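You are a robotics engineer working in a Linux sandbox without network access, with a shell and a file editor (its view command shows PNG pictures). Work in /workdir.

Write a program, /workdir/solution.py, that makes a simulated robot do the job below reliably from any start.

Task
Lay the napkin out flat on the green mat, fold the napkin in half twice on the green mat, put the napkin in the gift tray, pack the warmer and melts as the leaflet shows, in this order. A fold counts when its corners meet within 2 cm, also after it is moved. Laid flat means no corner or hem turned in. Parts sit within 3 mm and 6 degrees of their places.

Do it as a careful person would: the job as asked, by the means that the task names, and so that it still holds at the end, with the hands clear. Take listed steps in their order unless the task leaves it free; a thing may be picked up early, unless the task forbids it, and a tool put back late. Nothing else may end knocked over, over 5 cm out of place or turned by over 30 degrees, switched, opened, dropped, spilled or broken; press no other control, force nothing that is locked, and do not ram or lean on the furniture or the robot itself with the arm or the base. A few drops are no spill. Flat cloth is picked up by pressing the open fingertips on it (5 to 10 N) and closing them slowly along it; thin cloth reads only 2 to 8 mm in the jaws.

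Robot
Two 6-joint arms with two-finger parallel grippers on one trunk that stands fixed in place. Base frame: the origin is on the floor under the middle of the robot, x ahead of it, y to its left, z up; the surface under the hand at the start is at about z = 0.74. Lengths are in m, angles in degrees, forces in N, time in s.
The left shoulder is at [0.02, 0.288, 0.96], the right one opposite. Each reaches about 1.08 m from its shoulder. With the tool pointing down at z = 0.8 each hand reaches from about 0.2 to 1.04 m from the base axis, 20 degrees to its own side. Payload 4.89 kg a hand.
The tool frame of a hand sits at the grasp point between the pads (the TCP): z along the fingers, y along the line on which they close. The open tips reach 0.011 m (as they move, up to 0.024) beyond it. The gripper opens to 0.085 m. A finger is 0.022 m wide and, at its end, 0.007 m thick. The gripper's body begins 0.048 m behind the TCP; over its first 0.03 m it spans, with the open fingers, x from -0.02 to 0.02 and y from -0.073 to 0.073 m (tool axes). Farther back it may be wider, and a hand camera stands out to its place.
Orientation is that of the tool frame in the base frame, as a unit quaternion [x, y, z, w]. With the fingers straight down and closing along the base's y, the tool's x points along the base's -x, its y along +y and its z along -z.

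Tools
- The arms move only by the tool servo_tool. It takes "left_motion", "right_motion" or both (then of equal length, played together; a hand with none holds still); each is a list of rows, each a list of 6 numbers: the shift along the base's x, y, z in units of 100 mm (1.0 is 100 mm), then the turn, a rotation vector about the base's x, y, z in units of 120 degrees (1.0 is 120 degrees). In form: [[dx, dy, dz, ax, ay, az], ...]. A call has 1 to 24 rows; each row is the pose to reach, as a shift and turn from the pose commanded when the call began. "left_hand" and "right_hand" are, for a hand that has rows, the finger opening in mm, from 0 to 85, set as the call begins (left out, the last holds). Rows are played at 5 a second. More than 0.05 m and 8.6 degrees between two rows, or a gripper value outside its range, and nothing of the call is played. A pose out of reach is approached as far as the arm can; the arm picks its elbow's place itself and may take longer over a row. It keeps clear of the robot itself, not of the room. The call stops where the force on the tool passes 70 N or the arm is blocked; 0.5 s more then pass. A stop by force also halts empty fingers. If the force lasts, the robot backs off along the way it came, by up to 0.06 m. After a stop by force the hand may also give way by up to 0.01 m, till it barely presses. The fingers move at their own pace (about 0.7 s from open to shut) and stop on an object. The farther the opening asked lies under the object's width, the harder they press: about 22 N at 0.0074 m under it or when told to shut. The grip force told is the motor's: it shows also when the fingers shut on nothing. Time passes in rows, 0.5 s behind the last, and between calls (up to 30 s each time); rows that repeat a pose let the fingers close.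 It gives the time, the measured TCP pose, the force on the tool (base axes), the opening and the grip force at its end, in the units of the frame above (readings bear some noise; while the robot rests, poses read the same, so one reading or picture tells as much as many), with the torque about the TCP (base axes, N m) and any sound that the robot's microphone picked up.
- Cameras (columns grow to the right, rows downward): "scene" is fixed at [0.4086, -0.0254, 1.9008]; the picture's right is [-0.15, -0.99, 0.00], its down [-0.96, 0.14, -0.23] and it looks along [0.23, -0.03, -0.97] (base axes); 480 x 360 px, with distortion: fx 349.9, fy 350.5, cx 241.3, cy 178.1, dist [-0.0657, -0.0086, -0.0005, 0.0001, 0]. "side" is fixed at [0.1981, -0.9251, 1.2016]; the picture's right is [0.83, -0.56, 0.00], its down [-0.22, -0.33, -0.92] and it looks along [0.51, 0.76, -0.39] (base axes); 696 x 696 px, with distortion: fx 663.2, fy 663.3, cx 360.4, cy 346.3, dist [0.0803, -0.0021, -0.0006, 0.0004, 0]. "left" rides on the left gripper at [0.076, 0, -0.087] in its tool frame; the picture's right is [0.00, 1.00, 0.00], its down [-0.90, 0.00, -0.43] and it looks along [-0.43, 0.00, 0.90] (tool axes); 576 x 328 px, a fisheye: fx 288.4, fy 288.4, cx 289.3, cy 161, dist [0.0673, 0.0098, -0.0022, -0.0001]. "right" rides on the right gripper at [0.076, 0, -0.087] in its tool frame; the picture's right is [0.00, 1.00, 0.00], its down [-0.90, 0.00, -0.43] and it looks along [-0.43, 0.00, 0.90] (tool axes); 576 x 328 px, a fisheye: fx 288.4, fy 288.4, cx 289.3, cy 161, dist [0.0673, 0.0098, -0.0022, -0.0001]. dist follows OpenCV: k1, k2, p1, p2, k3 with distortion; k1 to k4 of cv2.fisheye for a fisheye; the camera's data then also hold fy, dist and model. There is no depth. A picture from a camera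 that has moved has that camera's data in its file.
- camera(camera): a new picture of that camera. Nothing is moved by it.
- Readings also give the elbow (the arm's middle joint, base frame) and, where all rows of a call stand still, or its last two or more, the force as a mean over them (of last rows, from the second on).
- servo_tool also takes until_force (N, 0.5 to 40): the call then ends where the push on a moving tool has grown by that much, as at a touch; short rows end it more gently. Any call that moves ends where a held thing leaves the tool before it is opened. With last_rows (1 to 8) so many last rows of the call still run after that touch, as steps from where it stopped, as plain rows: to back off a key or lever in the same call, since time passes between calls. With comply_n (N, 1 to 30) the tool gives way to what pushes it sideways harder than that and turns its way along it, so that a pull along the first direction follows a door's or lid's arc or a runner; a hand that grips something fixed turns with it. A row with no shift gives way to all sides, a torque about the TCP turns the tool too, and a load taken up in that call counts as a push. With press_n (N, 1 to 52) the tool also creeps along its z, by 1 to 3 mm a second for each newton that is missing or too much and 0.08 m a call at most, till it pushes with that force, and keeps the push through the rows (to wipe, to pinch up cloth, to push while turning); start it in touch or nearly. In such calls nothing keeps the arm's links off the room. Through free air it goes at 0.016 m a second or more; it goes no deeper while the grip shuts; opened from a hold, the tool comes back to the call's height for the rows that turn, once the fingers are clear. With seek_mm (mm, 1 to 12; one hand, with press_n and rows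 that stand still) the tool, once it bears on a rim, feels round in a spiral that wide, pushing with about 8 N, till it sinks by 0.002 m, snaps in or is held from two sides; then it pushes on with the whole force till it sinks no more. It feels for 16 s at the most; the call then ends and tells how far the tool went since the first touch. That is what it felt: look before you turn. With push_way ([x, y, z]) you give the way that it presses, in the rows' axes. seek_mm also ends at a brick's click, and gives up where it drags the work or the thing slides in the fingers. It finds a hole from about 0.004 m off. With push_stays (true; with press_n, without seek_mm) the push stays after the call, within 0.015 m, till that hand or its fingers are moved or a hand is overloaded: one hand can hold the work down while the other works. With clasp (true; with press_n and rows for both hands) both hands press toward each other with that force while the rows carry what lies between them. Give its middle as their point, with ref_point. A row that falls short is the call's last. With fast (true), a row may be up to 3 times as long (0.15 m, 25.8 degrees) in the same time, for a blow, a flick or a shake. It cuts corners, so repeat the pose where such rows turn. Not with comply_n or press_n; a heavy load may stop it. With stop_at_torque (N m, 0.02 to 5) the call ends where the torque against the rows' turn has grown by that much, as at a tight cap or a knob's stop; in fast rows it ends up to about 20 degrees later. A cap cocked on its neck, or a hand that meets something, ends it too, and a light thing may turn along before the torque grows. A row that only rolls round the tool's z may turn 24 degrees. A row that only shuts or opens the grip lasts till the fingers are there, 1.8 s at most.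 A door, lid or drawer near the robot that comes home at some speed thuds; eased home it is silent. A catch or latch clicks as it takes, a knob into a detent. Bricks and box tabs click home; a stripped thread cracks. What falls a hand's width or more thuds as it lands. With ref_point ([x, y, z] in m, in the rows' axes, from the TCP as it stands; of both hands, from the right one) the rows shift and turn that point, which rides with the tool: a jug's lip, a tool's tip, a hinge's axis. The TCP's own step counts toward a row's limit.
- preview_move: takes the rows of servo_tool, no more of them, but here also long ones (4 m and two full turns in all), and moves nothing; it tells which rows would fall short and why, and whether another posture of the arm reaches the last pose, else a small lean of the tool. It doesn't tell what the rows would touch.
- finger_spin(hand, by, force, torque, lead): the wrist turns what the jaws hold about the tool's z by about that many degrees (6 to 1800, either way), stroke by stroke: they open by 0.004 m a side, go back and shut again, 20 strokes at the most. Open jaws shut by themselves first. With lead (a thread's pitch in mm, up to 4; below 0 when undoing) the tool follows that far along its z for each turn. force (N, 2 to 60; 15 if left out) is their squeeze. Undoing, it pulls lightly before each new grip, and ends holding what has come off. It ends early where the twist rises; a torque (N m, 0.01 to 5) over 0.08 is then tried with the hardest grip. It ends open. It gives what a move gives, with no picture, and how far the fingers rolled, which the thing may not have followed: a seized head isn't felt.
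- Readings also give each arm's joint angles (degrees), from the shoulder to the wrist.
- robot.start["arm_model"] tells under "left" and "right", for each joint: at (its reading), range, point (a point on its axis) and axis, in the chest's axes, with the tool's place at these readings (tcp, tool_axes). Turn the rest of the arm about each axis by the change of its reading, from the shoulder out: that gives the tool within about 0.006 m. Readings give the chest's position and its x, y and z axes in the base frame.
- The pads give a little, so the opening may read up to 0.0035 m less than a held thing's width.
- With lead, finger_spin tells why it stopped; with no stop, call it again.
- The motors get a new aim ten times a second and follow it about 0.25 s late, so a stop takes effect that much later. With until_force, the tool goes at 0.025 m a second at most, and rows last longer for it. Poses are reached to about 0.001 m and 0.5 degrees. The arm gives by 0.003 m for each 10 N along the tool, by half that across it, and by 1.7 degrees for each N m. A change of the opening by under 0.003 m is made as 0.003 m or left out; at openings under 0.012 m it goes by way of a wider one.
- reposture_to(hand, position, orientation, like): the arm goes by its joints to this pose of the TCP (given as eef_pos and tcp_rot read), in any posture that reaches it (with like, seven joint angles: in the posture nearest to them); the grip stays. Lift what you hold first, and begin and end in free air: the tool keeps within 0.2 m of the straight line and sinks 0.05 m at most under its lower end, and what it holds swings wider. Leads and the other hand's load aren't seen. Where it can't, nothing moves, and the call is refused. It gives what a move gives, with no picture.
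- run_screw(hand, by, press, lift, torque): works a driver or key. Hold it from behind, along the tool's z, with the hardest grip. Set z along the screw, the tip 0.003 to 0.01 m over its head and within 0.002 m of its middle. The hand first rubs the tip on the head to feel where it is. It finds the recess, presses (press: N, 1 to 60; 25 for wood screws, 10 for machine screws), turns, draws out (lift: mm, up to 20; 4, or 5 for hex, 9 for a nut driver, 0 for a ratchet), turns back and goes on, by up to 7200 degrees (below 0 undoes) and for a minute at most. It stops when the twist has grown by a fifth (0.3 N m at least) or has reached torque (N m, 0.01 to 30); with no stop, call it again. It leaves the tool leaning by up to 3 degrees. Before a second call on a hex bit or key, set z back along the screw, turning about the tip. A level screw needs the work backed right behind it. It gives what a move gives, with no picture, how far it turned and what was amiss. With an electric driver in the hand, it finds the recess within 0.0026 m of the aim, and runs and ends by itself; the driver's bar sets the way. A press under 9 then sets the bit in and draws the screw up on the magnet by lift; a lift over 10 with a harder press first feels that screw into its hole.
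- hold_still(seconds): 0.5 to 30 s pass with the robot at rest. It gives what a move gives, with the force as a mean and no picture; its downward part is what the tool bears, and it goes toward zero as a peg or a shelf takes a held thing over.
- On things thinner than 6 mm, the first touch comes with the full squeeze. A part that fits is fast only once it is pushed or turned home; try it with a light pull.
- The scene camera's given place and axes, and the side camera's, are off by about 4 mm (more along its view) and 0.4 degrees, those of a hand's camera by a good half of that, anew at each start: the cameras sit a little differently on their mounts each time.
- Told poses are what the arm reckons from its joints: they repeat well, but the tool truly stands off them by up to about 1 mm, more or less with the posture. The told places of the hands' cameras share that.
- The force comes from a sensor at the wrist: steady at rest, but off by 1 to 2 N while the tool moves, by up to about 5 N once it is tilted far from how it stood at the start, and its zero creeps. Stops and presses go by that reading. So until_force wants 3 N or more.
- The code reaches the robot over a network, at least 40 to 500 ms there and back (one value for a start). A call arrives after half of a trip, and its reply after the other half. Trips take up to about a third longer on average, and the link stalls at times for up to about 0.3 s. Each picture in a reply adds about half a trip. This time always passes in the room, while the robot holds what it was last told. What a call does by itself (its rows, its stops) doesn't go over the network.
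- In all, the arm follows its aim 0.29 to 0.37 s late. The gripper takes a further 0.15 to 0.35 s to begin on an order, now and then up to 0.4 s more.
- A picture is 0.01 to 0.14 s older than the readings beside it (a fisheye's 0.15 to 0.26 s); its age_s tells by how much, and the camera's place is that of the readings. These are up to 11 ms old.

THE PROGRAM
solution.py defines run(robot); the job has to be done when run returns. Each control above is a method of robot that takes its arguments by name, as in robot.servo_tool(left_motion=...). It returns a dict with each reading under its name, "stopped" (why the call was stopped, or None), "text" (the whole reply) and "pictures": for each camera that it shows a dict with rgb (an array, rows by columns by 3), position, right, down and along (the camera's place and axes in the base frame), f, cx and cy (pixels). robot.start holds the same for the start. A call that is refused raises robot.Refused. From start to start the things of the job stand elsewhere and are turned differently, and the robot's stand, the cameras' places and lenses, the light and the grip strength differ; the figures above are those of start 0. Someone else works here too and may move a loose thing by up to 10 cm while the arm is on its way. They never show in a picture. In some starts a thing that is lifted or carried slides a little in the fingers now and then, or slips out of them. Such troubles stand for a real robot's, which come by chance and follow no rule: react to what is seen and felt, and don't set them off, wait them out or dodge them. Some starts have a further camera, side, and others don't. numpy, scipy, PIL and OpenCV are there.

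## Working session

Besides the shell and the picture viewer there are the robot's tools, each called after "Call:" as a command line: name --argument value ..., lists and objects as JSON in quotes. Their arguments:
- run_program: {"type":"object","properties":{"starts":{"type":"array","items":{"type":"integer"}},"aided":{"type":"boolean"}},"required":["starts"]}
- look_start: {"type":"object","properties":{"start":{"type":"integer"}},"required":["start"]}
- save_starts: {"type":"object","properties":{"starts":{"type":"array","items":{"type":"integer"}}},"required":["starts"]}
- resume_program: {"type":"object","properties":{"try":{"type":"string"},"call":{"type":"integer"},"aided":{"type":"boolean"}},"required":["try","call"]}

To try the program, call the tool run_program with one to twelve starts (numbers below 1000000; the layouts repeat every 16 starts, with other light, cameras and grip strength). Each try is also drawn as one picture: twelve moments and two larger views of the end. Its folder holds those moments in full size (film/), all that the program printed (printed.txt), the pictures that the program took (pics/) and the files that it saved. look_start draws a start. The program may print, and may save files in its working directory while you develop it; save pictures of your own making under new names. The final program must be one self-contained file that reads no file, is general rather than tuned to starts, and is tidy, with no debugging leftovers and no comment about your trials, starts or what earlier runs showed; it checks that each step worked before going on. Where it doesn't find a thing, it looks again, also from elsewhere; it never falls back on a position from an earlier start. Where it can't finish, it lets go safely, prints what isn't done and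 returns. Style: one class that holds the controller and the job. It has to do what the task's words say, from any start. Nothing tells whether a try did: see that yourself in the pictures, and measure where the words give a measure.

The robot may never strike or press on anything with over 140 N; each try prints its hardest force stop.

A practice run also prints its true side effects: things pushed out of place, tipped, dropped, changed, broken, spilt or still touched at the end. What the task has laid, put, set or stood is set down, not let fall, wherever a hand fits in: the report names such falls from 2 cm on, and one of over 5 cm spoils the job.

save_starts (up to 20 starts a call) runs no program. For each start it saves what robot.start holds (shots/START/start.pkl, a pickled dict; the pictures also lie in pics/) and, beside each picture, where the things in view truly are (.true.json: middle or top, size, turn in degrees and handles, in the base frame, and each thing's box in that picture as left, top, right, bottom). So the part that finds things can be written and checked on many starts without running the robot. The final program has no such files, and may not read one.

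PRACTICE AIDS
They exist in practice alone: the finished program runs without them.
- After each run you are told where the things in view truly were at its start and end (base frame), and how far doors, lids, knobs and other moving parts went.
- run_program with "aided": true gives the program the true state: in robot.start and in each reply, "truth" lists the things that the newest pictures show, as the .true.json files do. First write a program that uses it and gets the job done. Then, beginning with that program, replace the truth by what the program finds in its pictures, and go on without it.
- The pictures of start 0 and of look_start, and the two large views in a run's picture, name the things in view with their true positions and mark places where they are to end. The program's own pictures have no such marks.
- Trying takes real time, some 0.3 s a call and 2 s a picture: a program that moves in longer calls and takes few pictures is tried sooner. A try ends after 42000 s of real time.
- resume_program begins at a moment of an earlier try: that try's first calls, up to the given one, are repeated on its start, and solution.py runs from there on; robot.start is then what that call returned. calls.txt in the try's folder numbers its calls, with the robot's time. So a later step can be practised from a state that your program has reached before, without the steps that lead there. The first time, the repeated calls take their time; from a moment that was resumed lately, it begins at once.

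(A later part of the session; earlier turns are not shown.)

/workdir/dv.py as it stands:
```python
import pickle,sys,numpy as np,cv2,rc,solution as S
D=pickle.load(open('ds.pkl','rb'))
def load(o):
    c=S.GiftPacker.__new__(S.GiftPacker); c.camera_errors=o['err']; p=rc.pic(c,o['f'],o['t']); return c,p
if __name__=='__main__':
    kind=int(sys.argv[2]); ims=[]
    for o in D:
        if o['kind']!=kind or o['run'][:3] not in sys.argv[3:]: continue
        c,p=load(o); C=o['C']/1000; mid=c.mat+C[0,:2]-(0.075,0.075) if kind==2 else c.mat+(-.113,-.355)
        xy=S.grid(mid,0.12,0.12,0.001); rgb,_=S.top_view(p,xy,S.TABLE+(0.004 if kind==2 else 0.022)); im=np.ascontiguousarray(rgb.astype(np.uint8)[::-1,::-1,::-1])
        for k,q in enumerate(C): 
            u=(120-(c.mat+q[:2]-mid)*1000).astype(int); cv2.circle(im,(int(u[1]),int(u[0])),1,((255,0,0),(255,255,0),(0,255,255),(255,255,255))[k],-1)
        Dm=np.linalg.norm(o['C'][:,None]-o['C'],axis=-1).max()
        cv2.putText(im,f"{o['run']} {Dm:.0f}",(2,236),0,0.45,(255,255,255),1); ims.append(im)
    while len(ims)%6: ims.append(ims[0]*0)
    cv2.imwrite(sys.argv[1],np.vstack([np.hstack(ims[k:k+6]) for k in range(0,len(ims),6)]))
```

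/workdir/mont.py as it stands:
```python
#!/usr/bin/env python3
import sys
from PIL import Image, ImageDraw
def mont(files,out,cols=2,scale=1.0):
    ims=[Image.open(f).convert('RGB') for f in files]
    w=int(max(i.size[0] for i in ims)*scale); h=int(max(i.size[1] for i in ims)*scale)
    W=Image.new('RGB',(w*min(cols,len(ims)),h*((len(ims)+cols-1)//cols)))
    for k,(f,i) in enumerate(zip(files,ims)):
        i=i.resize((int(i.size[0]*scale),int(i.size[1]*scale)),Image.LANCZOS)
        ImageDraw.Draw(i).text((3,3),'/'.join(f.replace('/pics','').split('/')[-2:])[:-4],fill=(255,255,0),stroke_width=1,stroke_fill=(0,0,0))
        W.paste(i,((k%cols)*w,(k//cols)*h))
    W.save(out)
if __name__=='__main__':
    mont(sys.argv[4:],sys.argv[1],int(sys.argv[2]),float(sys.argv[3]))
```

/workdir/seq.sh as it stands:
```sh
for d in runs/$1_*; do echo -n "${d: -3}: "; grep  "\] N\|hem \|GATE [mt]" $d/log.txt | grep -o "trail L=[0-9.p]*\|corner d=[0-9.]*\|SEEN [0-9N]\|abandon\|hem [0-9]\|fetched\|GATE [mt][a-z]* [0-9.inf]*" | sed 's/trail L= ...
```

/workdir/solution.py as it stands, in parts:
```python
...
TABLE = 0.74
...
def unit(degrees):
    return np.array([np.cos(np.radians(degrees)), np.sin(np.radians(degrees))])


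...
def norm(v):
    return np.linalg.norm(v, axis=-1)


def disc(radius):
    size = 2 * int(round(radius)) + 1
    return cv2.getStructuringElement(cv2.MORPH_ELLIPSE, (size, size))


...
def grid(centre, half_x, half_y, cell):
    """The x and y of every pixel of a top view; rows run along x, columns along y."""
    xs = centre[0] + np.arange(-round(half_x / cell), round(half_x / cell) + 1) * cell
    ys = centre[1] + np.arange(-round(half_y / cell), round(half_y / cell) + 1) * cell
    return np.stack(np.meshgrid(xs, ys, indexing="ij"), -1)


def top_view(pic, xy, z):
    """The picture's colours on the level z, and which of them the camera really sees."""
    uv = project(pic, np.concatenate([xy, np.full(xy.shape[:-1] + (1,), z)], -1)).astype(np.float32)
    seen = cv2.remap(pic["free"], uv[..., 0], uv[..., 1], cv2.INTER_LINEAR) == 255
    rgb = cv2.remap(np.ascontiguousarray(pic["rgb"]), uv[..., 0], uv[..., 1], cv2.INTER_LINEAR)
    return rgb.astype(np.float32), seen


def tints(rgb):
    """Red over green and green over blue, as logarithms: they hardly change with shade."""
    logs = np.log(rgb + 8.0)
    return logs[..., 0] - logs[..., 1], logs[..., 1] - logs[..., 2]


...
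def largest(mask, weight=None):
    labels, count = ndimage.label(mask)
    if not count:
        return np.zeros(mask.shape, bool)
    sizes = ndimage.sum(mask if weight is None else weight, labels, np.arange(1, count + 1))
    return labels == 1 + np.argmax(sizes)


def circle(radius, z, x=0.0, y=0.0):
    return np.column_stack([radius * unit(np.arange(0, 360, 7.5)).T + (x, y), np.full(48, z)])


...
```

View /workdir/v/ie5.png

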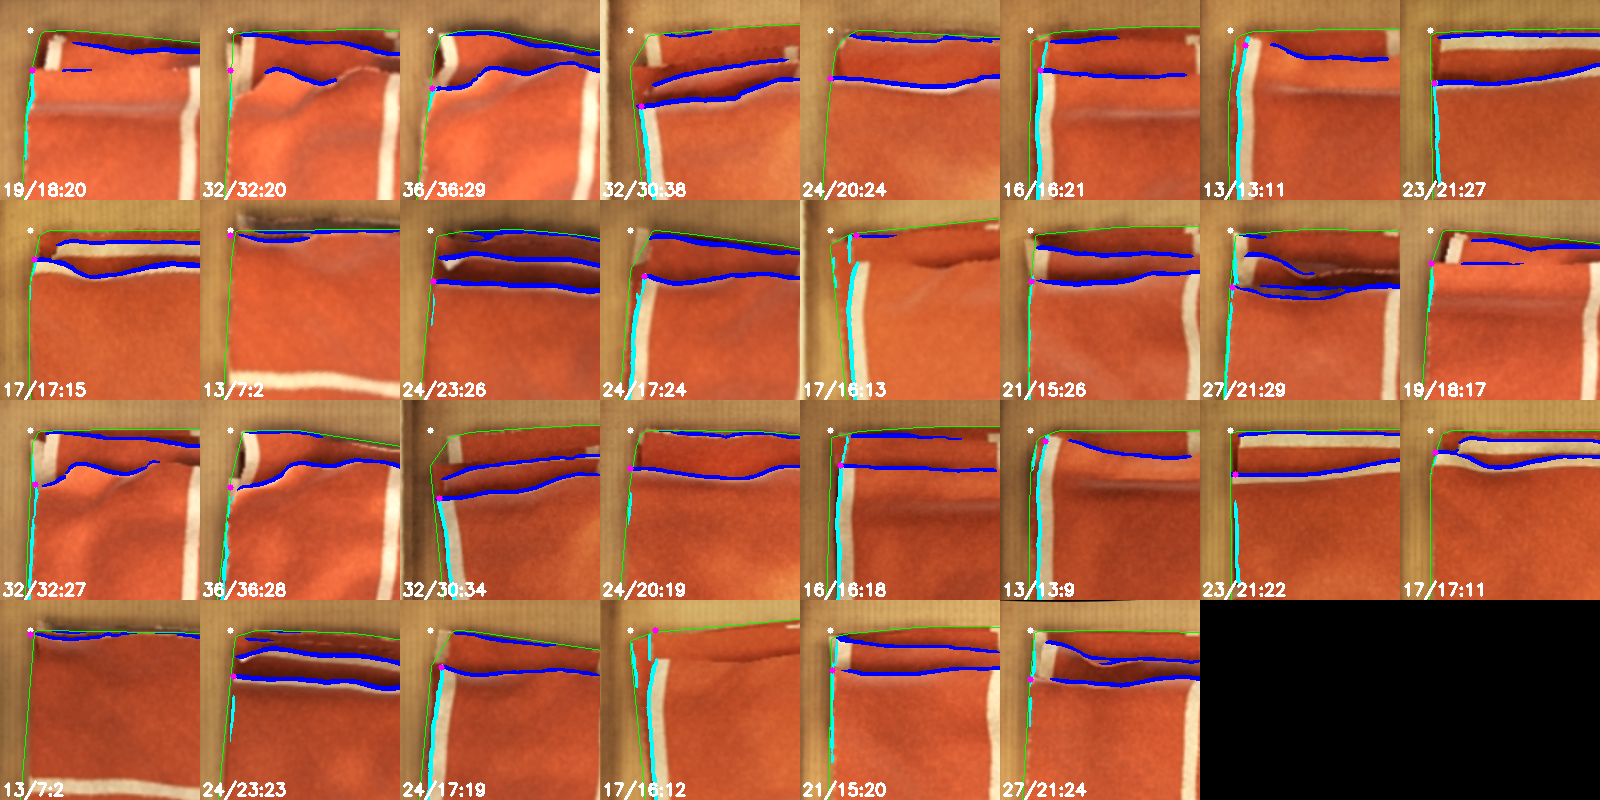

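```bash
cd /workdir && cat > ie5.py <<'E'
import pickle,sys,numpy as np,cv2,rc,solution as S
from solution import *
from dv import load
D=pickle.load(open('ds2.pkl','rb'))
def hem_lines(light, within):
    """Long lines across the rows at which a picture steps sharply from dark to light, or is thinly dark."""
    rise, valley = (ndimage.gaussian_filter(light, blur, order=(order, 0)) for order, blur in ((1, (1.0, 2.5)), (2, (1.5, 4.0))))
    rise -= np.maximum(ndimage.gaussian_filter1d(rise, 5, axis=0), 0)
    fall = ndimage.maximum_filter1d(-rise, 21, axis=0, origin=8)
    valley -= 1.5*np.maximum(ndimage.gaussian_filter1d(valley, 2.5, axis=0), 0)
    lines = ndimage.label(((rise > np.clip(0.9 * fall, 0.011, 0.035)) | (valley > VAL)&(fall<FALL)) & within, np.ones((3, 3)))[0]
    long = [k for k, (_, along) in enumerate(ndimage.find_objects(lines), 1) if along.stop - along.start >= 24]
    return lines * np.isin(lines, long)
VAL=float(sys.argv[3]); FALL=float(sys.argv[4])
def stagger(pic, centre, z, inward, dbg=None):
    cell=0.0005
    xy = centre + grid((0,0), 0.14, 0.14, cell) @ np.array([unit(inward-45),unit(inward+45)])
    rgb, seen = top_view(pic, xy, z)
    soft = cv2.GaussianBlur(rgb, (0, 0), 1.6)
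    red, yellow = tints(soft)
    dyed = seen & (red > np.interp(soft[...,0],[235,252],[0.5,0.38])) & (red > 0.75 * yellow)
    dyed &= largest(cv2.morphologyEx(np.uint8(dyed), cv2.MORPH_CLOSE, disc(18)))
    stripes = (seen & (red > 0.0) & (red < 0.35) & (yellow < np.median(yellow[dyed]) - 0.21)
               & (soft[..., 0] > 0.8 * np.median(soft[..., 0][dyed])) & (cv2.dilate(np.uint8(dyed), disc(18)) > 0))
    mask = cv2.morphologyEx(cv2.morphologyEx(np.uint8(dyed | stripes), cv2.MORPH_CLOSE, disc(8)), cv2.MORPH_OPEN, disc(4))
    mask = cv2.fillConvexPoly(np.zeros_like(mask), cv2.convexHull(cv2.findNonZero(mask)), 1) > 0
    P=np.argwhere(mask); tip=P[np.argmin(P.sum(1))]
    outer=P[norm(P-tip)<0.025/cell].min(0)
    light=np.log(rgb[...,0]+rgb[...,1]+10)
    inner=[]; H=[]; wide=[]
    for axis,(im,m,o) in enumerate(((light,mask,outer),(light.T,mask.T,outer[::-1]))):
        lab=hem_lines(im,m)
        best=o[0]; w=o[0]
        lo=o[1] if axis==0 else int(inner[0])
        for k in np.unique(lab)[1:]:
            Q=np.argwhere(lab==k); Q=Q[(Q[:,1]>=lo)&(Q[:,1]<lo+50)&(Q[:,0]<o[0]+110)]
            if len(Q)<15: continue
            best=max(best,np.median(Q[Q[:,1]<Q[:,1].min()+10,0]))
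        inner.append(best); H.append(lab>0 if axis==0 else lab.T>0)
    R=np.indices(mask.shape)-outer[:,None,None]
    flap=((H[0]|H[1])&~(cv2.dilate(np.uint8(red<0.38),disc(6))>0)&(R.min(0)>60)&(R.max(0)<240)).sum()
    if dbg is not None:
        im=rgb.astype(np.uint8).copy(); im[H[0]]=(0,0,255); im[H[1]]=(0,255,255); im[mask&~ndimage.binary_erosion(mask)]=(0,255,0)
        cv2.circle(im,(int(outer[1]),int(outer[0])),3,(255,255,255),-1); cv2.circle(im,(int(inner[1]),int(inner[0])),3,(255,0,255),-1)
        im=np.pad(im,((30,300),(30,300),(0,0))); dbg.append(cv2.resize(np.ascontiguousarray(im[outer[0]:outer[0]+300,outer[1]:outer[1]+300,::-1]),(200,200),interpolation=cv2.INTER_AREA))
    return (np.array(inner)-outer)*cell,flap
if __name__=='__main__':
  ims=[]
  for kind in map(int,sys.argv[2]):
    for o in D:
        if o['kind']!=kind: continue
        c,p=load(o); C=o['C']/1000
        if kind: a=(c.mat+(-.113,-.355),S.BAY_FLOOR+.002,-45)
        else: a=(c.mat+C[0,:2]-(.08,.08),S.TABLE+.003,-140)
        d,fl=stagger(p,*a,dbg=ims); d=d*1000
        Dm=np.linalg.norm(o['C'][:,None]-o['C'],axis=-1).max(); D2=np.linalg.norm((o['C'][:,None]-o['C'])[...,:2],axis=-1).max()
        t=f"{Dm:.0f}:{norm(d):.0f}"+(f'f{fl}' if fl else ''); print(t.rjust(9),end=' ')
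        cv2.putText(ims[-1],t,(2,195),0,0.55,(255,255,255),2)
    print()
  while len(ims)%8: ims.append(ims[0]*0)
  cv2.imwrite(sys.argv[1],np.vstack([np.hstack(ims[k:k+8]) for k in range(0,len(ims),8)]))
E
for v in 0.001 0.002; do python3 ie5.py v/ie5.png 012 $v 0.03; done; python3 ie5.py v/ie5.png 02 0.0015 0.03
```

```text
10:62f1853 23:65f1327 35:50f1677 20:56f439 17:54f483 9:73f2172 18:63f1653 17:70f974 13:60f714 125:52f831  15:28f47  18:9f102     29:40 47:76f3441 8:71f1813 28:68f3268 30:59f2389 
19:36f560 32:50f267 36:52f149 32:50f829 24:58f865 16:58f1743 13:70f837 23:72f1833 17:72f1253 13:20f299 24:58f351 24:71f282     17:50 21:65f1235 27:68f1291 
19:63f2274 32:67f1775 36:60f1568 32:76f3279 24:70f3256 16:68f3158 13:71f3103 23:71f4114 17:71f3931 13:69f2039 24:69f1789 24:70f1757 17:60f1735 21:54f3276 27:60f3138 
  10:3f12  23:45f60  35:31f30     20:14     17:10       9:7  18:12f49      17:8      13:6 125:2f267      15:5      18:9     29:15 47:61f928   8:26f41  28:31f85 30:46f229 
19:36f163     32:20     36:28 32:38f192     24:24 16:21f422     13:11  23:27f41  17:15f13      13:3  24:43f57   24:24f9     17:20     21:26 27:29f449 
19:17f250     32:30  36:28f24 32:47f401 24:61f409  16:18f39  13:9f466 23:56f304 17:54f349   13:2f56  24:25f19  24:19f57  17:19f50 21:24f353 27:51f301 
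10:50f317 23:46f376 35:31f382  20:14f88  17:10f16  9:33f331 18:12f313 17:70f129 13:28f117 125:2f326      15:5      18:9     29:15 47:70f1526  8:64f434 28:49f429 30:52f884 
19:47f609 32:64f326 36:28f280 32:63f1232 24:65f846 16:63f809 13:71f1132 23:71f1782 17:65f1375 13:49f253 24:57f174 24:53f310 17:27f353 21:50f1259 27:51f820 
```

View /workdir/v/ie5.png

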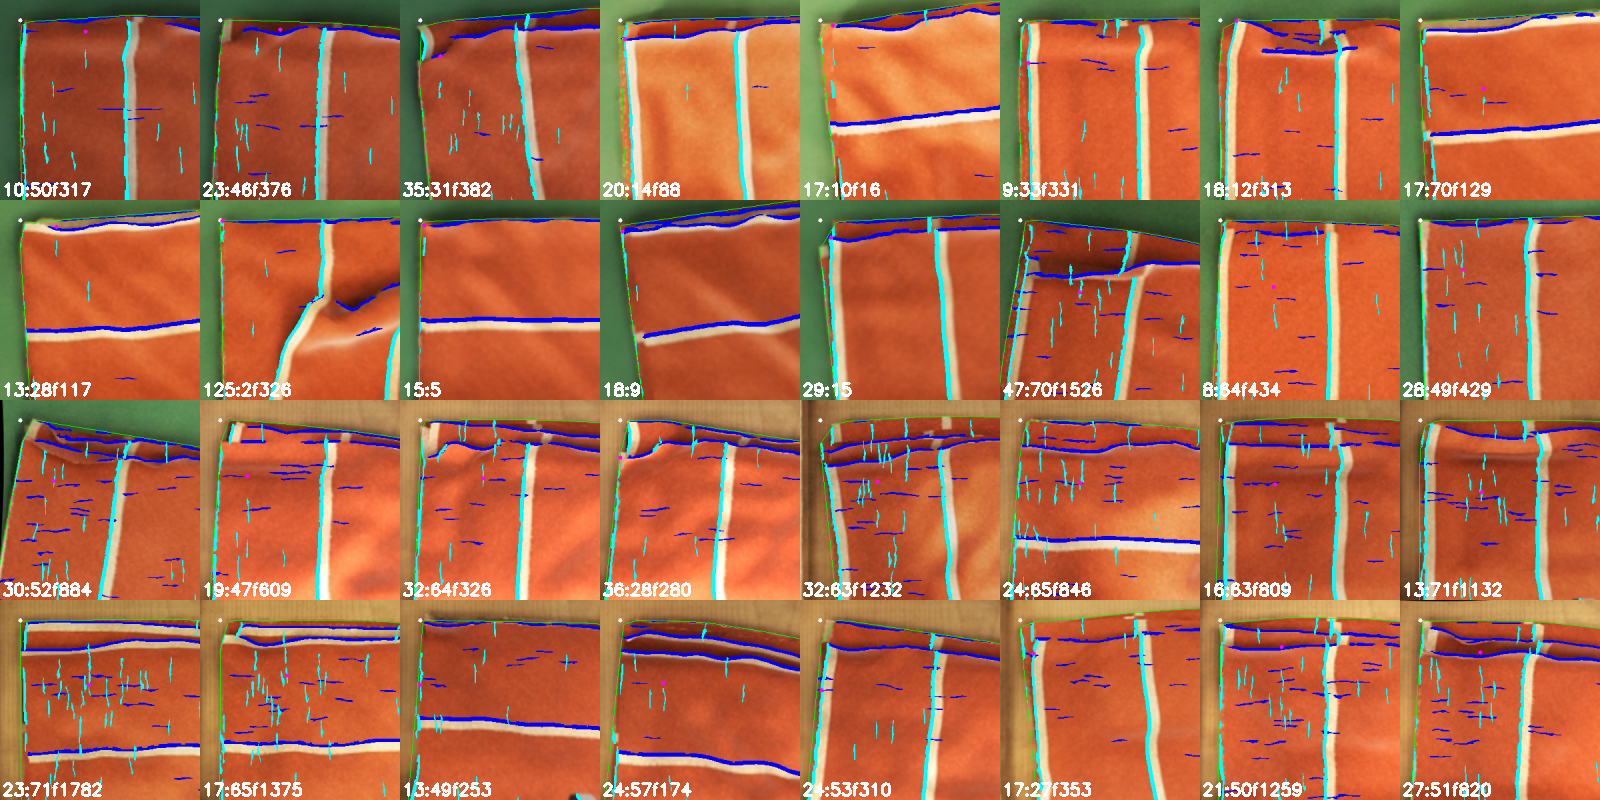

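```bash
cd /workdir && python3 - <<'E'
s=open('ie5.py').read()
a=s.index('def hem_lines'); b=s.index('VAL=float')
s=s[:a]+'''def hem_lines(light, within):
    """Long lines across the rows at which a picture steps sharply from dark to light, or is thinly dark."""
    rise, valley = (ndimage.gaussian_filter(light, blur, order=(order, 0)) for order, blur in ((1, (1.0, 2.5)), (2, (1.8, 4.0))))
    rise -= np.maximum(ndimage.gaussian_filter1d(rise, 5, axis=0), 0)
    fall = ndimage.maximum_filter1d(-rise, 21, axis=0, origin=8)
    valley -= 1.5*np.maximum(ndimage.gaussian_filter1d(valley, 2.5, axis=0), 0)
    grain=np.median(np.abs(valley[within]))*1.48
    G.append((round(grain*1e4,1),round(np.median(np.abs(rise[within]))*1480,1)))
    out=np.zeros(light.shape,bool)
    for marks,least in ((rise > np.clip(0.9 * fall, 0.011, 0.035),24),((valley > VAL*grain)&(fall<FALL),50)):
        lines = ndimage.label(marks & within, np.ones((3, 3)))[0]
        out|=np.isin(lines,[k for k, (_, along) in enumerate(ndimage.find_objects(lines), 1) if along.stop - along.start >= least])
    return ndimage.label(out,np.ones((3,3)))[0]
G=[]
'''+s[b:]+"  print(np.percentile(G,[0,50,100],axis=0).tolist())\n"
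open('ie5.py','w').write(s)
E
for v in 1.5 2 3; do python3 ie5.py v/ie5.png 012 $v 0.03; done
```

```text
     10:3      23:8     35:27     20:15      17:5       9:7     18:12      17:8      13:6 125:2f264      15:4      18:9     29:15 47:41f617       8:4      28:0 30:16f110 
    19:20     32:20     36:29 32:38f192     24:24 16:21f356     13:11     23:27     17:15      13:2  24:26f52   24:24f9     17:13     21:26 27:29f449 
    19:17     32:27     36:28  32:34f99     24:19     16:18      13:9     23:22     17:13      13:2     24:23     24:19     17:12     21:20     27:24 
[[13.5, 3.0], [17.34999942779541, 4.800000190734863], [22.700000762939453, 6.199999809265137]]
     10:3      23:8     35:27     20:15      17:5       9:7     18:12      17:8      13:6 125:2f264      15:4      18:9     29:15 47:41f617       8:4      28:0 30:16f110 
    19:20     32:20     36:29 32:38f192     24:24 16:21f184     13:11     23:27     17:15      13:2  24:26f52   24:24f9     17:13     21:26 27:29f449 
    19:17     32:27     36:28  32:34f99     24:19     16:18      13:9     23:22     17:13      13:2     24:23     24:19     17:12     21:20     27:24 
[[13.5, 3.0], [17.34999942779541, 4.800000190734863], [22.700000762939453, 6.199999809265137]]
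     10:3      23:8     35:27     20:15      17:5       9:7     18:12      17:8      13:6 125:2f264      15:4      18:9     29:15 47:41f617       8:4      28:0 30:16f110 
    19:20     32:20     36:29 32:38f192     24:24 16:21f184     13:11     23:27     17:15      13:2  24:26f52   24:24f9     17:13     21:26 27:29f449 
    19:17     32:27     36:28  32:34f99     24:19     16:18      13:9     23:22     17:13      13:2     24:23     24:19     17:12     21:20     27:24 
[[13.5, 3.0], [17.34999942779541, 4.800000190734863], [22.700000762939453, 6.199999809265137]]
```

```bash
cd /workdir && python3 - <<'E'
s=open('ie5.py').read()
a=s.index('def hem_lines'); b=s.index('VAL=float')
s=s[:a]+'''def hem_lines(light, within):
    """Long lines across the rows at which a picture steps sharply from dark to light, or is thinly dark."""
    rise = ndimage.gaussian_filter(light, (1.0, 2.5), order=(1, 0))
    rise -= np.maximum(ndimage.gaussian_filter1d(rise, 5, axis=0), 0)
    fall = ndimage.maximum_filter1d(-rise, 21, axis=0, origin=8)
    grain=np.median(np.abs(rise[within]))
    G.append(grain*1000)
    lines = ndimage.label((rise > np.clip(FALL * fall, VAL * grain, 0.035)) & within, np.ones((3, 3)))[0]
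    weight=np.bincount(lines.ravel(),rise.ravel())
    return lines*np.isin(lines,[k for k, (_, along) in enumerate(ndimage.find_objects(lines), 1) if along.stop - along.start >= 24 and weight[k]>WT*grain])
G=[]; WT=float(sys.argv[5])
'''+s[b:]
open('ie5.py','w').write(s)
E
for a in "3.5 0.9 0" "2.5 0.9 0" "2.5 0.9 250" "2.5 0.7 300" "2 0.8 300"; do echo $a; python3 ie5.py v/ie5.png 012 $a | head -3; done
```

```text
3.5 0.9 0
     10:3      23:8     35:27     20:15      17:5       9:7     18:12      17:8      13:6 125:2f264      15:4      18:9     29:15 47:41f614       8:4      28:0 30:16f110 
    19:20     32:20     36:29 32:38f192     24:24 16:21f192     13:11     23:27     17:15      13:2  24:26f52   24:24f9     17:13     21:26 27:29f449 
    19:17     32:27     36:28  32:34f99     24:19     16:18      13:9     23:22     17:13      13:2     24:23     24:19     17:12     21:20     27:24 
2.5 0.9 0
     10:3      23:8     35:27     20:15      17:5       9:7     18:12      17:8      13:6 125:2f264      15:4      18:9     29:15 47:41f617       8:4      28:0 30:16f110 
    19:20     32:20     36:29 32:38f192     24:24 16:21f197     13:11     23:27     17:15      13:2  24:26f52   24:24f9 17:13f150     21:26 27:29f449 
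    19:17     32:27     36:28  32:34f99     24:19     16:18      13:9     23:22     17:13      13:2     24:23     24:19     17:12     21:20     27:24 
2.5 0.9 250
     10:3      23:8     35:27     20:15      17:5       9:7     18:12      17:8      13:6 125:2f264      15:4      18:9     29:15 47:41f617       8:4      28:0 30:16f110 
    19:20     32:20     36:29 32:38f192     24:24 16:21f197     13:11     23:27     17:15      13:2  24:26f52   24:24f9 17:13f150     21:26 27:29f449 
    19:17     32:27     36:28  32:34f99     24:19     16:18      13:9     23:22     17:13      13:2     24:23     24:19     17:12     21:20     27:24 
2.5 0.7 300
     10:3      23:8     35:27     20:15      17:5       9:7     18:12      17:9      13:6 125:2f285      15:4      18:9     29:15 47:41f626       8:4      28:0 30:16f114 
    19:20     32:21     36:29 32:38f192     24:24 16:21f245     13:11     23:27     17:15      13:2  24:26f52   24:24f9 17:13f222     21:25 27:29f452 
    19:17     32:27     36:28  32:34f99     24:19     16:18      13:9     23:22     17:11      13:4     24:23     24:19     17:12     21:20     27:24 
2 0.8 300
     10:3      23:8     35:27     20:15      17:5       9:7     18:12      17:8      13:6 125:2f273      15:4      18:9     29:15 47:41f624       8:4      28:0 30:16f112 
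    19:20     32:21     36:29 32:38f195     24:24 16:21f216     13:10     23:27     17:15      13:2  24:26f52   24:24f9 17:13f240     21:26 27:29f451 
    19:17     32:27     36:28  32:34f99     24:19     16:18      13:9     23:22     17:13      13:4     24:23     24:19     17:12     21:20     27:24 
```

```bash
cd /workdir && cat > pf.py <<'E'
import pickle,numpy as np,cv2,solution as S
from solution import *
from dv import load
np.set_printoptions(linewidth=220)
D=pickle.load(open('ds2.pkl','rb'))
for o in D:
    if o['run']=='053_10' and o['kind'] in(1,2):
        c,p=load(o); C=o['C']/1000
        xy=c.mat+C[3,:2]+grid((0,0.025),0.008,0.02,0.001)@np.array([[0,-1],[1,0]])
        rgb,_=top_view(p,xy,TABLE+.025); L=np.log(rgb[...,0]+rgb[...,1]+10)
        L=ndimage.gaussian_filter1d(L,1.5,axis=1)[:,::5]; print(((L-L.mean())*100).round().astype(int).T)
E
python3 pf.py
```

```text
[[  1   2   1   1   1   1   0   1  13  30  34  34  32  31  31  30  27]
 [ -1  -1  -2  -2  -2   0   0   0   0   2   4   5   6   8   9  10  10]
 [ -2  -1  -1  -1  -2  -2  -2   0   1   3   5   5   6   8   9  10  11]
 [ -3  -2  -1   0   0  -1  -2  -2  -1   4   6   7   8   9  10  10  11]
 [  2   1   0  -1  -2  -4  -5  -6  -5  -2   2   5   6   9  11  11  10]
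 [  2   4   4   1  -1  -4  -9 -14 -19 -21 -14   2   9  10  11  12  12]
 [  3   4   2   0  -3  -5  -9 -17 -24 -30 -31 -15   5  10  10  10  10]
 [  1   1   0  -2  -5  -7 -12 -20 -28 -35 -43 -33  -7   6   9   9  11]
 [  1   2   0  -4  -8 -12 -18 -25 -32 -45 -54 -31  -2   7   7   7   7]]
[[  6   7   6   6   7   5   3   1   6  29  31  30  29  25  24  23  18]
 [  6   6   5   3   2   2   2   1   0   1   3   5   7   7   8   8   6]
 [  3   3   3   3   2   0  -2  -3  -3  -1   3   3   4   5   6   7   6]
 [  1   2   0   0   1   2  -2  -4  -5  -3   4   4   4   5   6   6   6]
 [  4   3   1   0  -1  -2  -5  -9 -10  -7   1   2   2   4   6   4   3]
 [  3   2   1   1  -1  -3  -7 -13 -18 -22  -9   5   5   6   5   4   3]
 [  3   3   2  -1  -2  -5  -8 -13 -19 -26 -11   3   2   2  -1  -4  -6]
 [  1   1  -1  -2  -3  -6  -9 -15 -23 -29 -18  -5  -4  -6  -6  -4  -3]
 [  1   1   1  -2  -5  -9 -14 -20 -27 -30 -19  -4  -4  -2  -2  -2  -2]]
```

```bash
cd /workdir && sed -i 's/(Q\[:,1\]<lo+50)/(Q[:,1]<lo+WT)/; s/ and weight\[k\]>WT\*grain//' ie5.py; for a in "3 0.9 70" "3 0.9 85" "3 0.9 100"; do echo $a; python3 ie5.py v/ie5.png 012 $a | head -3; done
```

```text
3 0.9 70
     10:3      23:8     35:27     20:15      17:5       9:7     18:24      17:9      13:6 125:2f264      15:4      18:9     29:15 47:41f617      8:10      28:0 30:16f110 
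    19:20     32:20     36:29 32:38f192     24:24 16:21f197     13:11     23:27     17:15      13:2  24:26f52   24:24f9 17:13f104     21:26 27:29f449 
    19:17     32:27     36:28  32:34f99     24:19     16:18      13:9     23:22     17:13      13:2     24:23     24:19     17:20     21:20     27:24 
3 0.9 85
     10:3      23:8     35:27     20:15      17:5       9:7     18:24      17:9      13:6 125:2f264      15:4      18:9     29:15 47:41f617      8:10      28:0 30:16f110 
    19:20     32:20     36:29 32:38f192     24:24 16:40f197     13:11     23:27     17:15      13:2  24:26f52   24:24f9 17:21f104     21:26 27:29f449 
    19:17     32:27     36:28  32:34f99     24:19     16:18      13:9     23:22     17:13      13:2     24:23     24:19     17:20     21:20     27:24 
3 0.9 100
     10:3      23:8     35:27     20:15     17:11       9:7     18:24      17:9      13:6 125:2f264      15:4      18:9     29:15 47:41f617      8:10      28:0 30:16f110 
    19:20     32:20     36:29 32:38f192     24:24 16:40f197     13:11     23:27     17:15      13:2  24:26f52   24:24f9 17:21f104     21:26 27:29f449 
    19:17     32:27     36:28  32:34f99     24:19     16:18      13:9     23:22     17:13      13:2     24:23     24:19     17:20     21:20     27:24 
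```

```bash
cd /workdir && cat > f1.py <<'E'
import sys,re,json,ast,glob,numpy as np
np.set_printoptions(linewidth=220)
for d in sorted(sum([glob.glob(f'runs/{r}_*') for r in sys.argv[1:]],[])):
    order=None; on=False; k=0
    for l in open(d+'/log.txt'):
        m=re.match(r'\[\d+s c([\d.]+)\] N(\d+) (.*?) ?(area [\d.]+)? ?TRUE open (\S+) top (\S+) (\[\[.*\]\])',l)
        if not m: continue
        t=m.group(3); C=np.array(ast.literal_eval(m.group(7)),int)
        if t.startswith('SEEN 0'):
            i=np.argsort(C[:,0]); n=i[:2][np.argsort(C[i[:2],1])]; fa=i[2:][np.argsort(C[i[2:],1])]; order=[fa[0],fa[1],n[1],n[0]]
            C=C[order]; on=True; row=f"{d[5:8]}_{d[-3:]} N{m.group(2):3} z{C[:,2].tolist()} {t[7:22]}".ljust(50); continue
        if not on: continue
        C=C[order]
        df=lambda: ' '.join('(%d,%d,%d)'%tuple(C[a]-C[b]) for a,b in((0,1),(3,2)))
        if t.startswith('hang 0'): row+=('H '+df()+' z'+str(C[:,2].tolist())).ljust(52)
        if t.startswith('SEEN'):
            on=False
            if 'H' in row: k+=1; print(row,df().ljust(26),'%.0f'%max(np.linalg.norm(C[0]-C[1]),np.linalg.norm(C[3]-C[2])),'#',k)
E
python3 f1.py 053 051
```

```text
051_t88 N15  z[3, 3, 1, 3] 0.3 0.2 0.3 0.2        H (-9,-5,1) (-4,-4,-1) z[36, 35, 36, 35]             (-5,-5,-3) (-4,-5,1)       8 # 1
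051_t89 N10  z[3, 1, 9, 1] 0.7 0.1 0.3 0.3        H (3,-5,1) (1,2,-6) z[37, 36, 42, 36]                (7,-7,0) (-2,4,-4)         10 # 1
051_t90 N22  z[4, 1, 1, 1] 0.2 0.2 0.3 0.5        H (-1,-7,0) (-2,-6,-3) z[36, 36, 38, 35]             (0,-6,-4) (-5,-6,0)        8 # 1
051_t91 N8   z[22, 2, 3, 6] 0.6 0.2 0.6 0.2       H (-10,-44,16) (1,-26,0) z[51, 35, 36, 36]           (-27,-23,0) (0,-4,-4)      35 # 1
051_t92 N9   z[1, 1, 11, 4] 0.2 0.3 0.9 0.4       H (9,0,2) (8,-25,-2) z[39, 37, 38, 36]               (9,-6,0) (6,0,-10)         12 # 1
051_t93 N8   z[1, 10, 1, 1] 0.1 0.3 0.2 0.4       H (0,-18,0) (-3,-17,0) z[38, 38, 37, 37]             (-1,-6,-6) (-3,-3,-1)      9 # 1
051_t94 N15  z[5, 5, 1, 1] 0.3 0.3 0.5 0.1        H (-7,-8,2) (-5,1,1) z[37, 35, 37, 38]               (-4,-6,-3) (-3,-8,6)       10 # 1
051_t95 N8   z[1, 1, 16, 1] 0.3 1.2 0.3 0.3       H (6,3,6) (12,-15,-1) z[40, 34, 40, 39]              (10,-8,2) (8,-8,-15)       19 # 1
051_t95 N29  z[12, 7, 11, 1] 0.3 0.3 0.3 0.4      H (9,-21,-1) (9,-4,-2) z[36, 37, 35, 33]             (12,-2,-9) (8,-3,-4)       15 # 2
051_t96 N12  z[3, 7, 10, 10] 0.2 0.2 0.2 0.5      H (11,-15,0) (3,-18,1) z[36, 36, 35, 36]             (12,-5,-7) (1,-4,-9)       15 # 1
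051_t97 N19  z[7, 1, 7, 1] 0.2 0.3 0.1 0.4        H (5,-15,0) (7,-43,-4) z[35, 35, 42, 38]             (8,-1,-9) (6,0,-6)         12 # 1
051_t99 N10  z[4, 6, 1, 1] 0.3 0.1 0.5 0.3        H (-9,-11,2) (-8,-13,0) z[37, 35, 35, 35]            (-4,-6,-8) (-7,-6,4)       11 # 1
053_102 N17  z[1, 3, 5, 5] 0.5 0.6 0.5 0.4        H (13,-9,-12) (5,-18,-7) z[42, 54, 43, 36]           (6,7,7) (0,0,-7)           12 # 1
053_102 N51  z[1, 1, 3, 1] 0.2 0.4 0.7 0.3        H (1,1,7) (20,-3,1) z[42, 35, 41, 42]                (2,-15,-1) (25,-18,-5)     31 # 2
053_102 N85  z[1, 1, 4, 1] 0.3 0.7 0.2 0.5        H (20,-6,5) (27,-9,0) z[40, 35, 41, 41]              (9,-8,2) (30,-16,-5)       34 # 3
053_103 N8   z[19, 2, 1, 1] 0.4 0.2 0.6 0.2       H (-6,-19,6) (3,-1,3) z[41, 35, 33, 36]              (2,-5,-5) (1,-5,0)         7 # 1
053_103 N49  z[5, 15, 5, 1] 0.3 0.4 0.2 0.4       H (-3,-16,-8) (-6,-14,4) z[34, 42, 39, 43]           (0,3,-15) (-4,-7,-2)       15 # 2
053_106 N8   z[1, 11, 2, 1] 0.3 0.2 0.5 0.5       H (10,-4,3) (4,-8,3) z[38, 35, 34, 37]               (8,-7,-3) (3,-7,-2)        11 # 1
053_106 N44  z[1, 1, 6, 3] 0.6 0.5 0.3 0.6        H (3,0,0) (-4,-15,-3) z[36, 36, 39, 36]              (2,-3,-1) (-8,-2,-10)      13 # 2
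053_107 N15  z[9, 1, 18, 15] 0.6 0.4 0.2 0.2      H (14,-20,3) (19,-15,-31) z[40, 37, 76, 45]          (16,-7,0) (10,15,-9)       20 # 1
053_107 N41  z[7, 8, 11, 8] 0.5 0.2 0.4 0.3       H (-10,-10,4) (-15,-30,-4) z[45, 41, 41, 37]         (-9,-2,-4) (-15,-4,-10)    18 # 2
053_107 N75  z[5, 8, 9, 11] 0.8 0.6 0.4 0.3       H (-9,-6,3) (-19,-29,-2) z[38, 35, 45, 43]           (-7,-9,-6) (-20,-1,-6)     21 # 3
053_107 N116 z[1, 1, 5, 6] 0.2 0.5 0.4 0.6        H (-21,7,0) (-6,-24,30) z[39, 39, 43, 73]            (-26,-5,3) (-21,-49,2)     53 # 4
053_108 N10  z[8, 2, 1, 5] 0.4 0.3 0.5 0.3        H (-6,-6,0) (-5,-11,-1) z[35, 35, 35, 34]            (-5,-2,-2) (-5,-3,0)       6 # 1
053_108 N66  z[4, 5, 1, 2] 0.5 0.4 0.8 0.3        H (-11,-9,-1) (-8,-3,-4) z[36, 37, 41, 37]           (-9,-9,-5) (-9,-6,0)       14 # 2
053_108 N98  z[14, 13, 9, 1] 0.2 0.8 0.2 0.4      H (19,-33,-1) (7,-3,9) z[43, 44, 35, 44]             (19,0,-14) (5,-9,-2)       24 # 3
053_109 N8   z[9, 3, 1, 1] 0.2 0.2 0.1 0.4        H (0,-32,-1) (-1,-10,-3) z[37, 38, 38, 35]           (-1,-6,-11) (-3,-3,0)      13 # 1
053_110 N8   z[14, 8, 1, 1] 0.2 0.5 0.2 0.5       H (-2,-26,3) (1,-4,2) z[39, 36, 34, 36]              (5,-5,-18) (1,-5,-1)       19 # 1
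053_111 N21  z[12, 1, 9, 1] 0.3 0.1 0.8 0.3       H (-11,-30,12) (-8,-10,2) z[47, 35, 35, 37]          (-16,-21,-1) (-8,-9,-3)    26 # 1
053_111 N67  z[21, 3, 4, 10] 0.4 0.3 0.9 0.4      H (-12,-24,20) (-2,-12,0) z[51, 31, 34, 34]          (-11,-28,-14) (-6,-6,-3)   33 # 2
```

```bash
cd /workdir && python3 mont.py v/fl.png 5 0.85 runs/053_start102/n17.png runs/053_start102/n51.png runs/053_start102/n85.png runs/053_start111/n21.png runs/053_start111/n67.png runs/053_start107/n15.png runs/053_start107/n41.png runs/053_start107/n75.png runs/053_start107/n116.png runs/053_start106/n44.png runs/053_start108/n10.png runs/053_start108/n66.png runs/053_start108/n98.png runs/053_start103/n49.png runs/053_start106/n08.png; bash seq.sh 053
```

```text
101: SN .386 [275s c115.8
102: SN .342 .434 D.294 SN h1 X SN .421 D.271 SN h2 S0 S1 M0.56 S2 T0.55 F SN .411 D.273 SN h1 S0 S1 M0.83 S2 T2.0 F SN .332 .426 D.260 S0 S1 M1.16 S2 T1.17 F SN .380 [4351s c1235.0
103: SN .412 D.267 SN h1 S0 S1 M0.67 S2 T1.74 F SN .350 .413 D.295 X SN .406 D.261 SN h1 S0 S1 M0.56 S2 T1.68 F SN .396 [3463s c983.8
104: SN .384 [217s c109.6
105: SN .371 [271s c111.1
106: SN .405 D.297 SN h1 S0 S1 M0.45 S2 T1.22 F SN .369 .425 D.293 SN h1 S0 S1 M0.61 S2 T1.83 F SN .390 [2776s c840.2
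107: SN .360 .407 D.285 SN h1 X SN .445 D.298 S0 SN .296p .331p .321p .315p .333p .339p .327p X SN .410 D.249 SN h1 S0 S1 M0.28 S2 T1.06 F SN .436 D.287 SN h1 S0 S1 M0.31 S2 T1.39 F SN .428 D.294 SN h1 X SN .422 D.256 SN h1 S0 S1 M3.42 SN .225p [6006s c1630.7
108: SN .339 .417 D.283 SN h1 S0 S1 M0.41 S2 T0.66 F SN .402 D.237 SN h1 X SN .414 D.264 SN h1 SN h2 SN h2 SN h3 SN .424 D.296 SN h1 SN h1 S0 S1 M0.39 S2 T1.22 F SN .423 D.285 S0 S1 M0.83 S2 T1.62 F SN .285 .281 .263p .319p .356p .371p [5787s c1566.5
109: SN .410 D.284 SN h1 S0 S1 M2.17 SN .411p [989s c320.9
110: SN .405 D.293 SN h1 S0 S1 M0.67 S2 T1.06 F SN .393 X SN .371 [1551s c483.3
111: SN .347 .446 D.296 SN h1 X SN .440 D.290 SN h1 SN h1 SN h1 S0 S1 M0.33 S2 T1.28 F SN .437 D.280 SN h1 SN h1 SN h1 SN h3 X SN .402 D.284 S0 S1 M1.7 S2 T1.5 F SN .365 .439 D.257 SN .429 D.285 SN h1 S0 [6003s c1634.9
112: SN .382 [312s c127.4
```

View /workdir/v/fl.png

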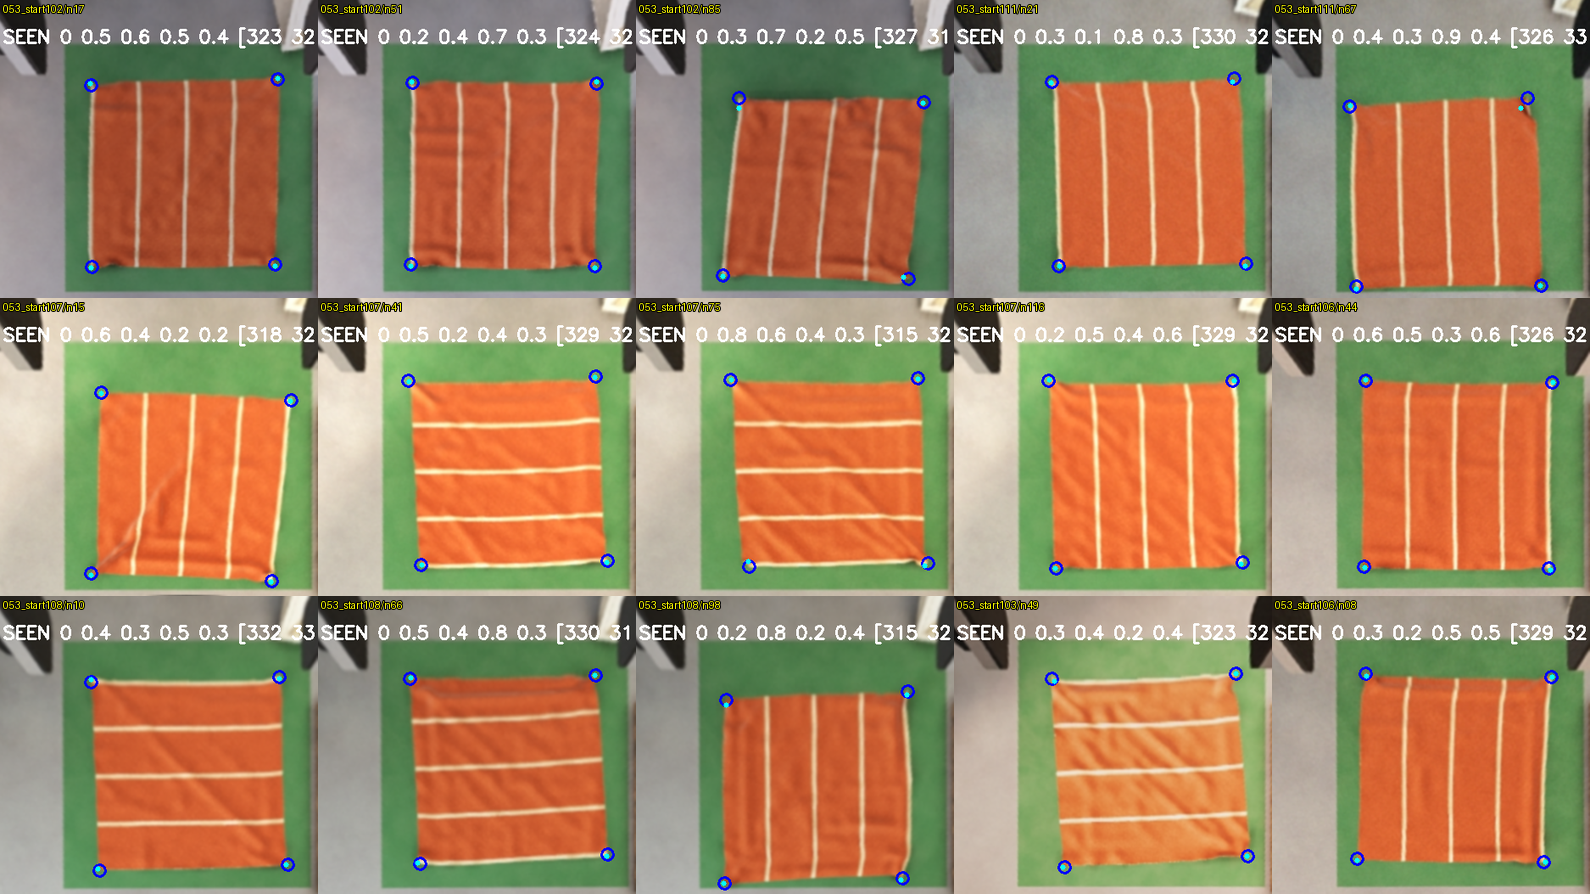

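```bash
cd /workdir && cat > f1b.py <<'E'
import sys,re,json,ast,glob,numpy as np
np.set_printoptions(linewidth=220,suppress=True,precision=2)
R=[]
for d in sorted(sum([glob.glob(f'runs/{r}_*') for r in sys.argv[1:]],[])):
    order=None; on=False; k=0
    for l in open(d+'/log.txt'):
        m=re.match(r'\[\d+s c([\d.]+)\] N(\d+) (.*?) ?(area [\d.]+)? ?TRUE open (\S+) top (\S+) (\[\[.*\]\])',l)
        if not m: continue
        t=m.group(3); C=np.array(ast.literal_eval(m.group(7)),float)
        if t.startswith('SEEN 0'):
            i=np.argsort(C[:,0]); n=i[:2][np.argsort(C[i[:2],1])]; fa=i[2:][np.argsort(C[i[2:],1])]; order=[fa[0],fa[1],n[1],n[0]]
            F=C[order]; on=True; H=None; T=None; area=float(m.group(4).split()[1]); continue
        if not on: continue
        C=C[order]
        if t.startswith('tips'): T=np.array(ast.literal_eval(t[5:]),float)
        if t.startswith('hang 0'): H=C
        if t.startswith('SEEN'):
            on=False
            if H is None or T is None: continue
            k+=1
            sh=lambda F:(np.linalg.norm(F[0,:2]-F[2,:2])-np.linalg.norm(F[1,:2]-F[3,:2]))
            R.append((int(d[5:8]),int(re.sub(r'\D','',d[-3:])),k,sh(F),sh(T),area*1000,*(C[0]-C[1]),*(C[3]-C[2]),F[0,2],F[3,2]))
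R=np.array(R)
for r in R[np.argsort(R[:,4])]: print(*['%4.0f'%v for v in r])
ok=(np.abs(R[:,[7,10]]).max(1)<20)
for j in (6,9):
    p=np.polyfit(R[ok,4],R[ok,j],1); print(p,np.std(R[ok,j]-np.polyval(p,R[ok,4])))
E
python3 f1b.py 053 051 050 049
```

```text
  53  107    3  -33  -30  108   -7   -9   -6  -20   -1   -6    5   11
  50   85    1  -18  -21  108   -5   -9   -1   -4   -6   -1    1   10
  53  107    2  -22  -18  109   -9   -2   -4  -15   -4  -10    7    8
  50   83    1  -14  -16  110   -3   -6   -2   -6   -6    2    5    1
  51   99    1  -16  -15  111   -4   -6   -8   -7   -6    4    4    1
  51   88    1  -13  -14  109   -5   -5   -3   -4   -5    1    3    3
  49   77    2   -8  -13  112    0  -10   -3   -1    4   -1    1    7
  51   93    1   -4  -13  110   -1   -6   -6   -3   -3   -1    1    1
  53  111    1  -25  -12  109  -16  -21   -1   -8   -9   -3   12    1
  53  108    2  -12  -11  109   -9   -9   -5   -9   -6    0    4    2
  53  111    2  -32  -10  109  -11  -28  -14   -6   -6   -3   21   10
  53  107    4  -11  -10  109  -26   -5    3  -21  -49    2    1    6
  53  103    2   -2  -10  109    0    3  -15   -4   -7   -2    5    1
  50   87    1   -4   -7  110   12   -8    0   13   20    1    1    1
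  51   94    1  -10   -7  109   -4   -6   -3   -3   -8    6    5    1
  51   90    1   -6   -6  110    0   -6   -4   -5   -6    0    4    1
  49   87    1   -3   -6  111    1   -4   -6    1    0   -1    6    4
  53  108    1  -11   -5  112   -5   -2   -2   -5   -3    0    8    5
  50   66    1  -12   -4  110   -3   -5    0   -4   -6   -3   12    7
  50   71    1  -12   -4  111   -6   -5   -6   -4   -6   -2    4    1
  50   73    1   -4   -3  110  -14   18    7  -17   -3    1    1    4
  53  109    1   -6   -3  111   -1   -6  -11   -3   -3    0    9    1
  51   91    1  -19   -2  110  -27  -23    0    0   -4   -4   22    6
  51   89    1   -6   -1  110    7   -7    0   -2    4   -4    3    1
  50   75    1    7    0  110   -5   32  -15  -21   -3   -4    4    2
  53  106    2   -1    1  111    2   -3   -1   -8   -2  -10    1    3
  49   82    1    1    1  110  -19   18   -1  -16  -16    0    6    7
  49   85    1   -4    2  109    2  -10   -1   -2   -5   -5    4    9
  50   72    1    3    2  109    0   -7    0    2   -2   -3    2   12
  49   83    1    2    3  110  -12   22    0  -15   -6    1    8    1
  53  102    2    2    4  109    2  -15   -1   25  -18   -5    1    1
  49   79    1  -12    5  108    6   -5    0   -8    8  -16   10    1
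  49   86    1   16    6  109    9   -4   -4    6   -4   -1    1    2
  49   77    1   -6    7  112   16   -7   -6   18   24    6   19    1
  53  103    1  -11    7  111    2   -5   -5    1   -5    0   19    1
  53  110    1   -0    7  111    5   -5  -18    1   -5   -1   14    1
  53  106    1   15    7  109    8   -7   -3    3   -7   -2    1    1
  53  102    1   11   10  110    6    7    7    0    0   -7    1    5
  51   96    1   15   10  110   12   -5   -7    1   -4   -9    3   10
  51   92    1   11   12  109    9   -6    0    6    0  -10    1    4
  50   77    1   -2   13  110   12   -7   -7   11   13   -1   18    4
  51   97    1   13   16  110    8   -1   -9    6    0   -6    7    1
  50   86    1   20   19  107    9   -8    2    8   -2   -2    1    3
  53  107    1   18   24  106   16   -7    0   10   15   -9    9   15
  51   95    1   17   25  109   10   -8    2    8   -8  -15    1    1
  53  102    3   52   27  106    9   -8    2   30  -16   -5    1    1
  50   70    1   20   27  109   18   -9    0   20   10   -6    6    2
  53  108    3   27   34  108   19    0  -14    5   -9   -2   14    1
  51   95    2   20   35  108   12   -2   -9    8   -3   -4   12    1
[0.44 1.19] 5.087992303850007
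[ 0.47 -1.01] 7.088055408465669
```

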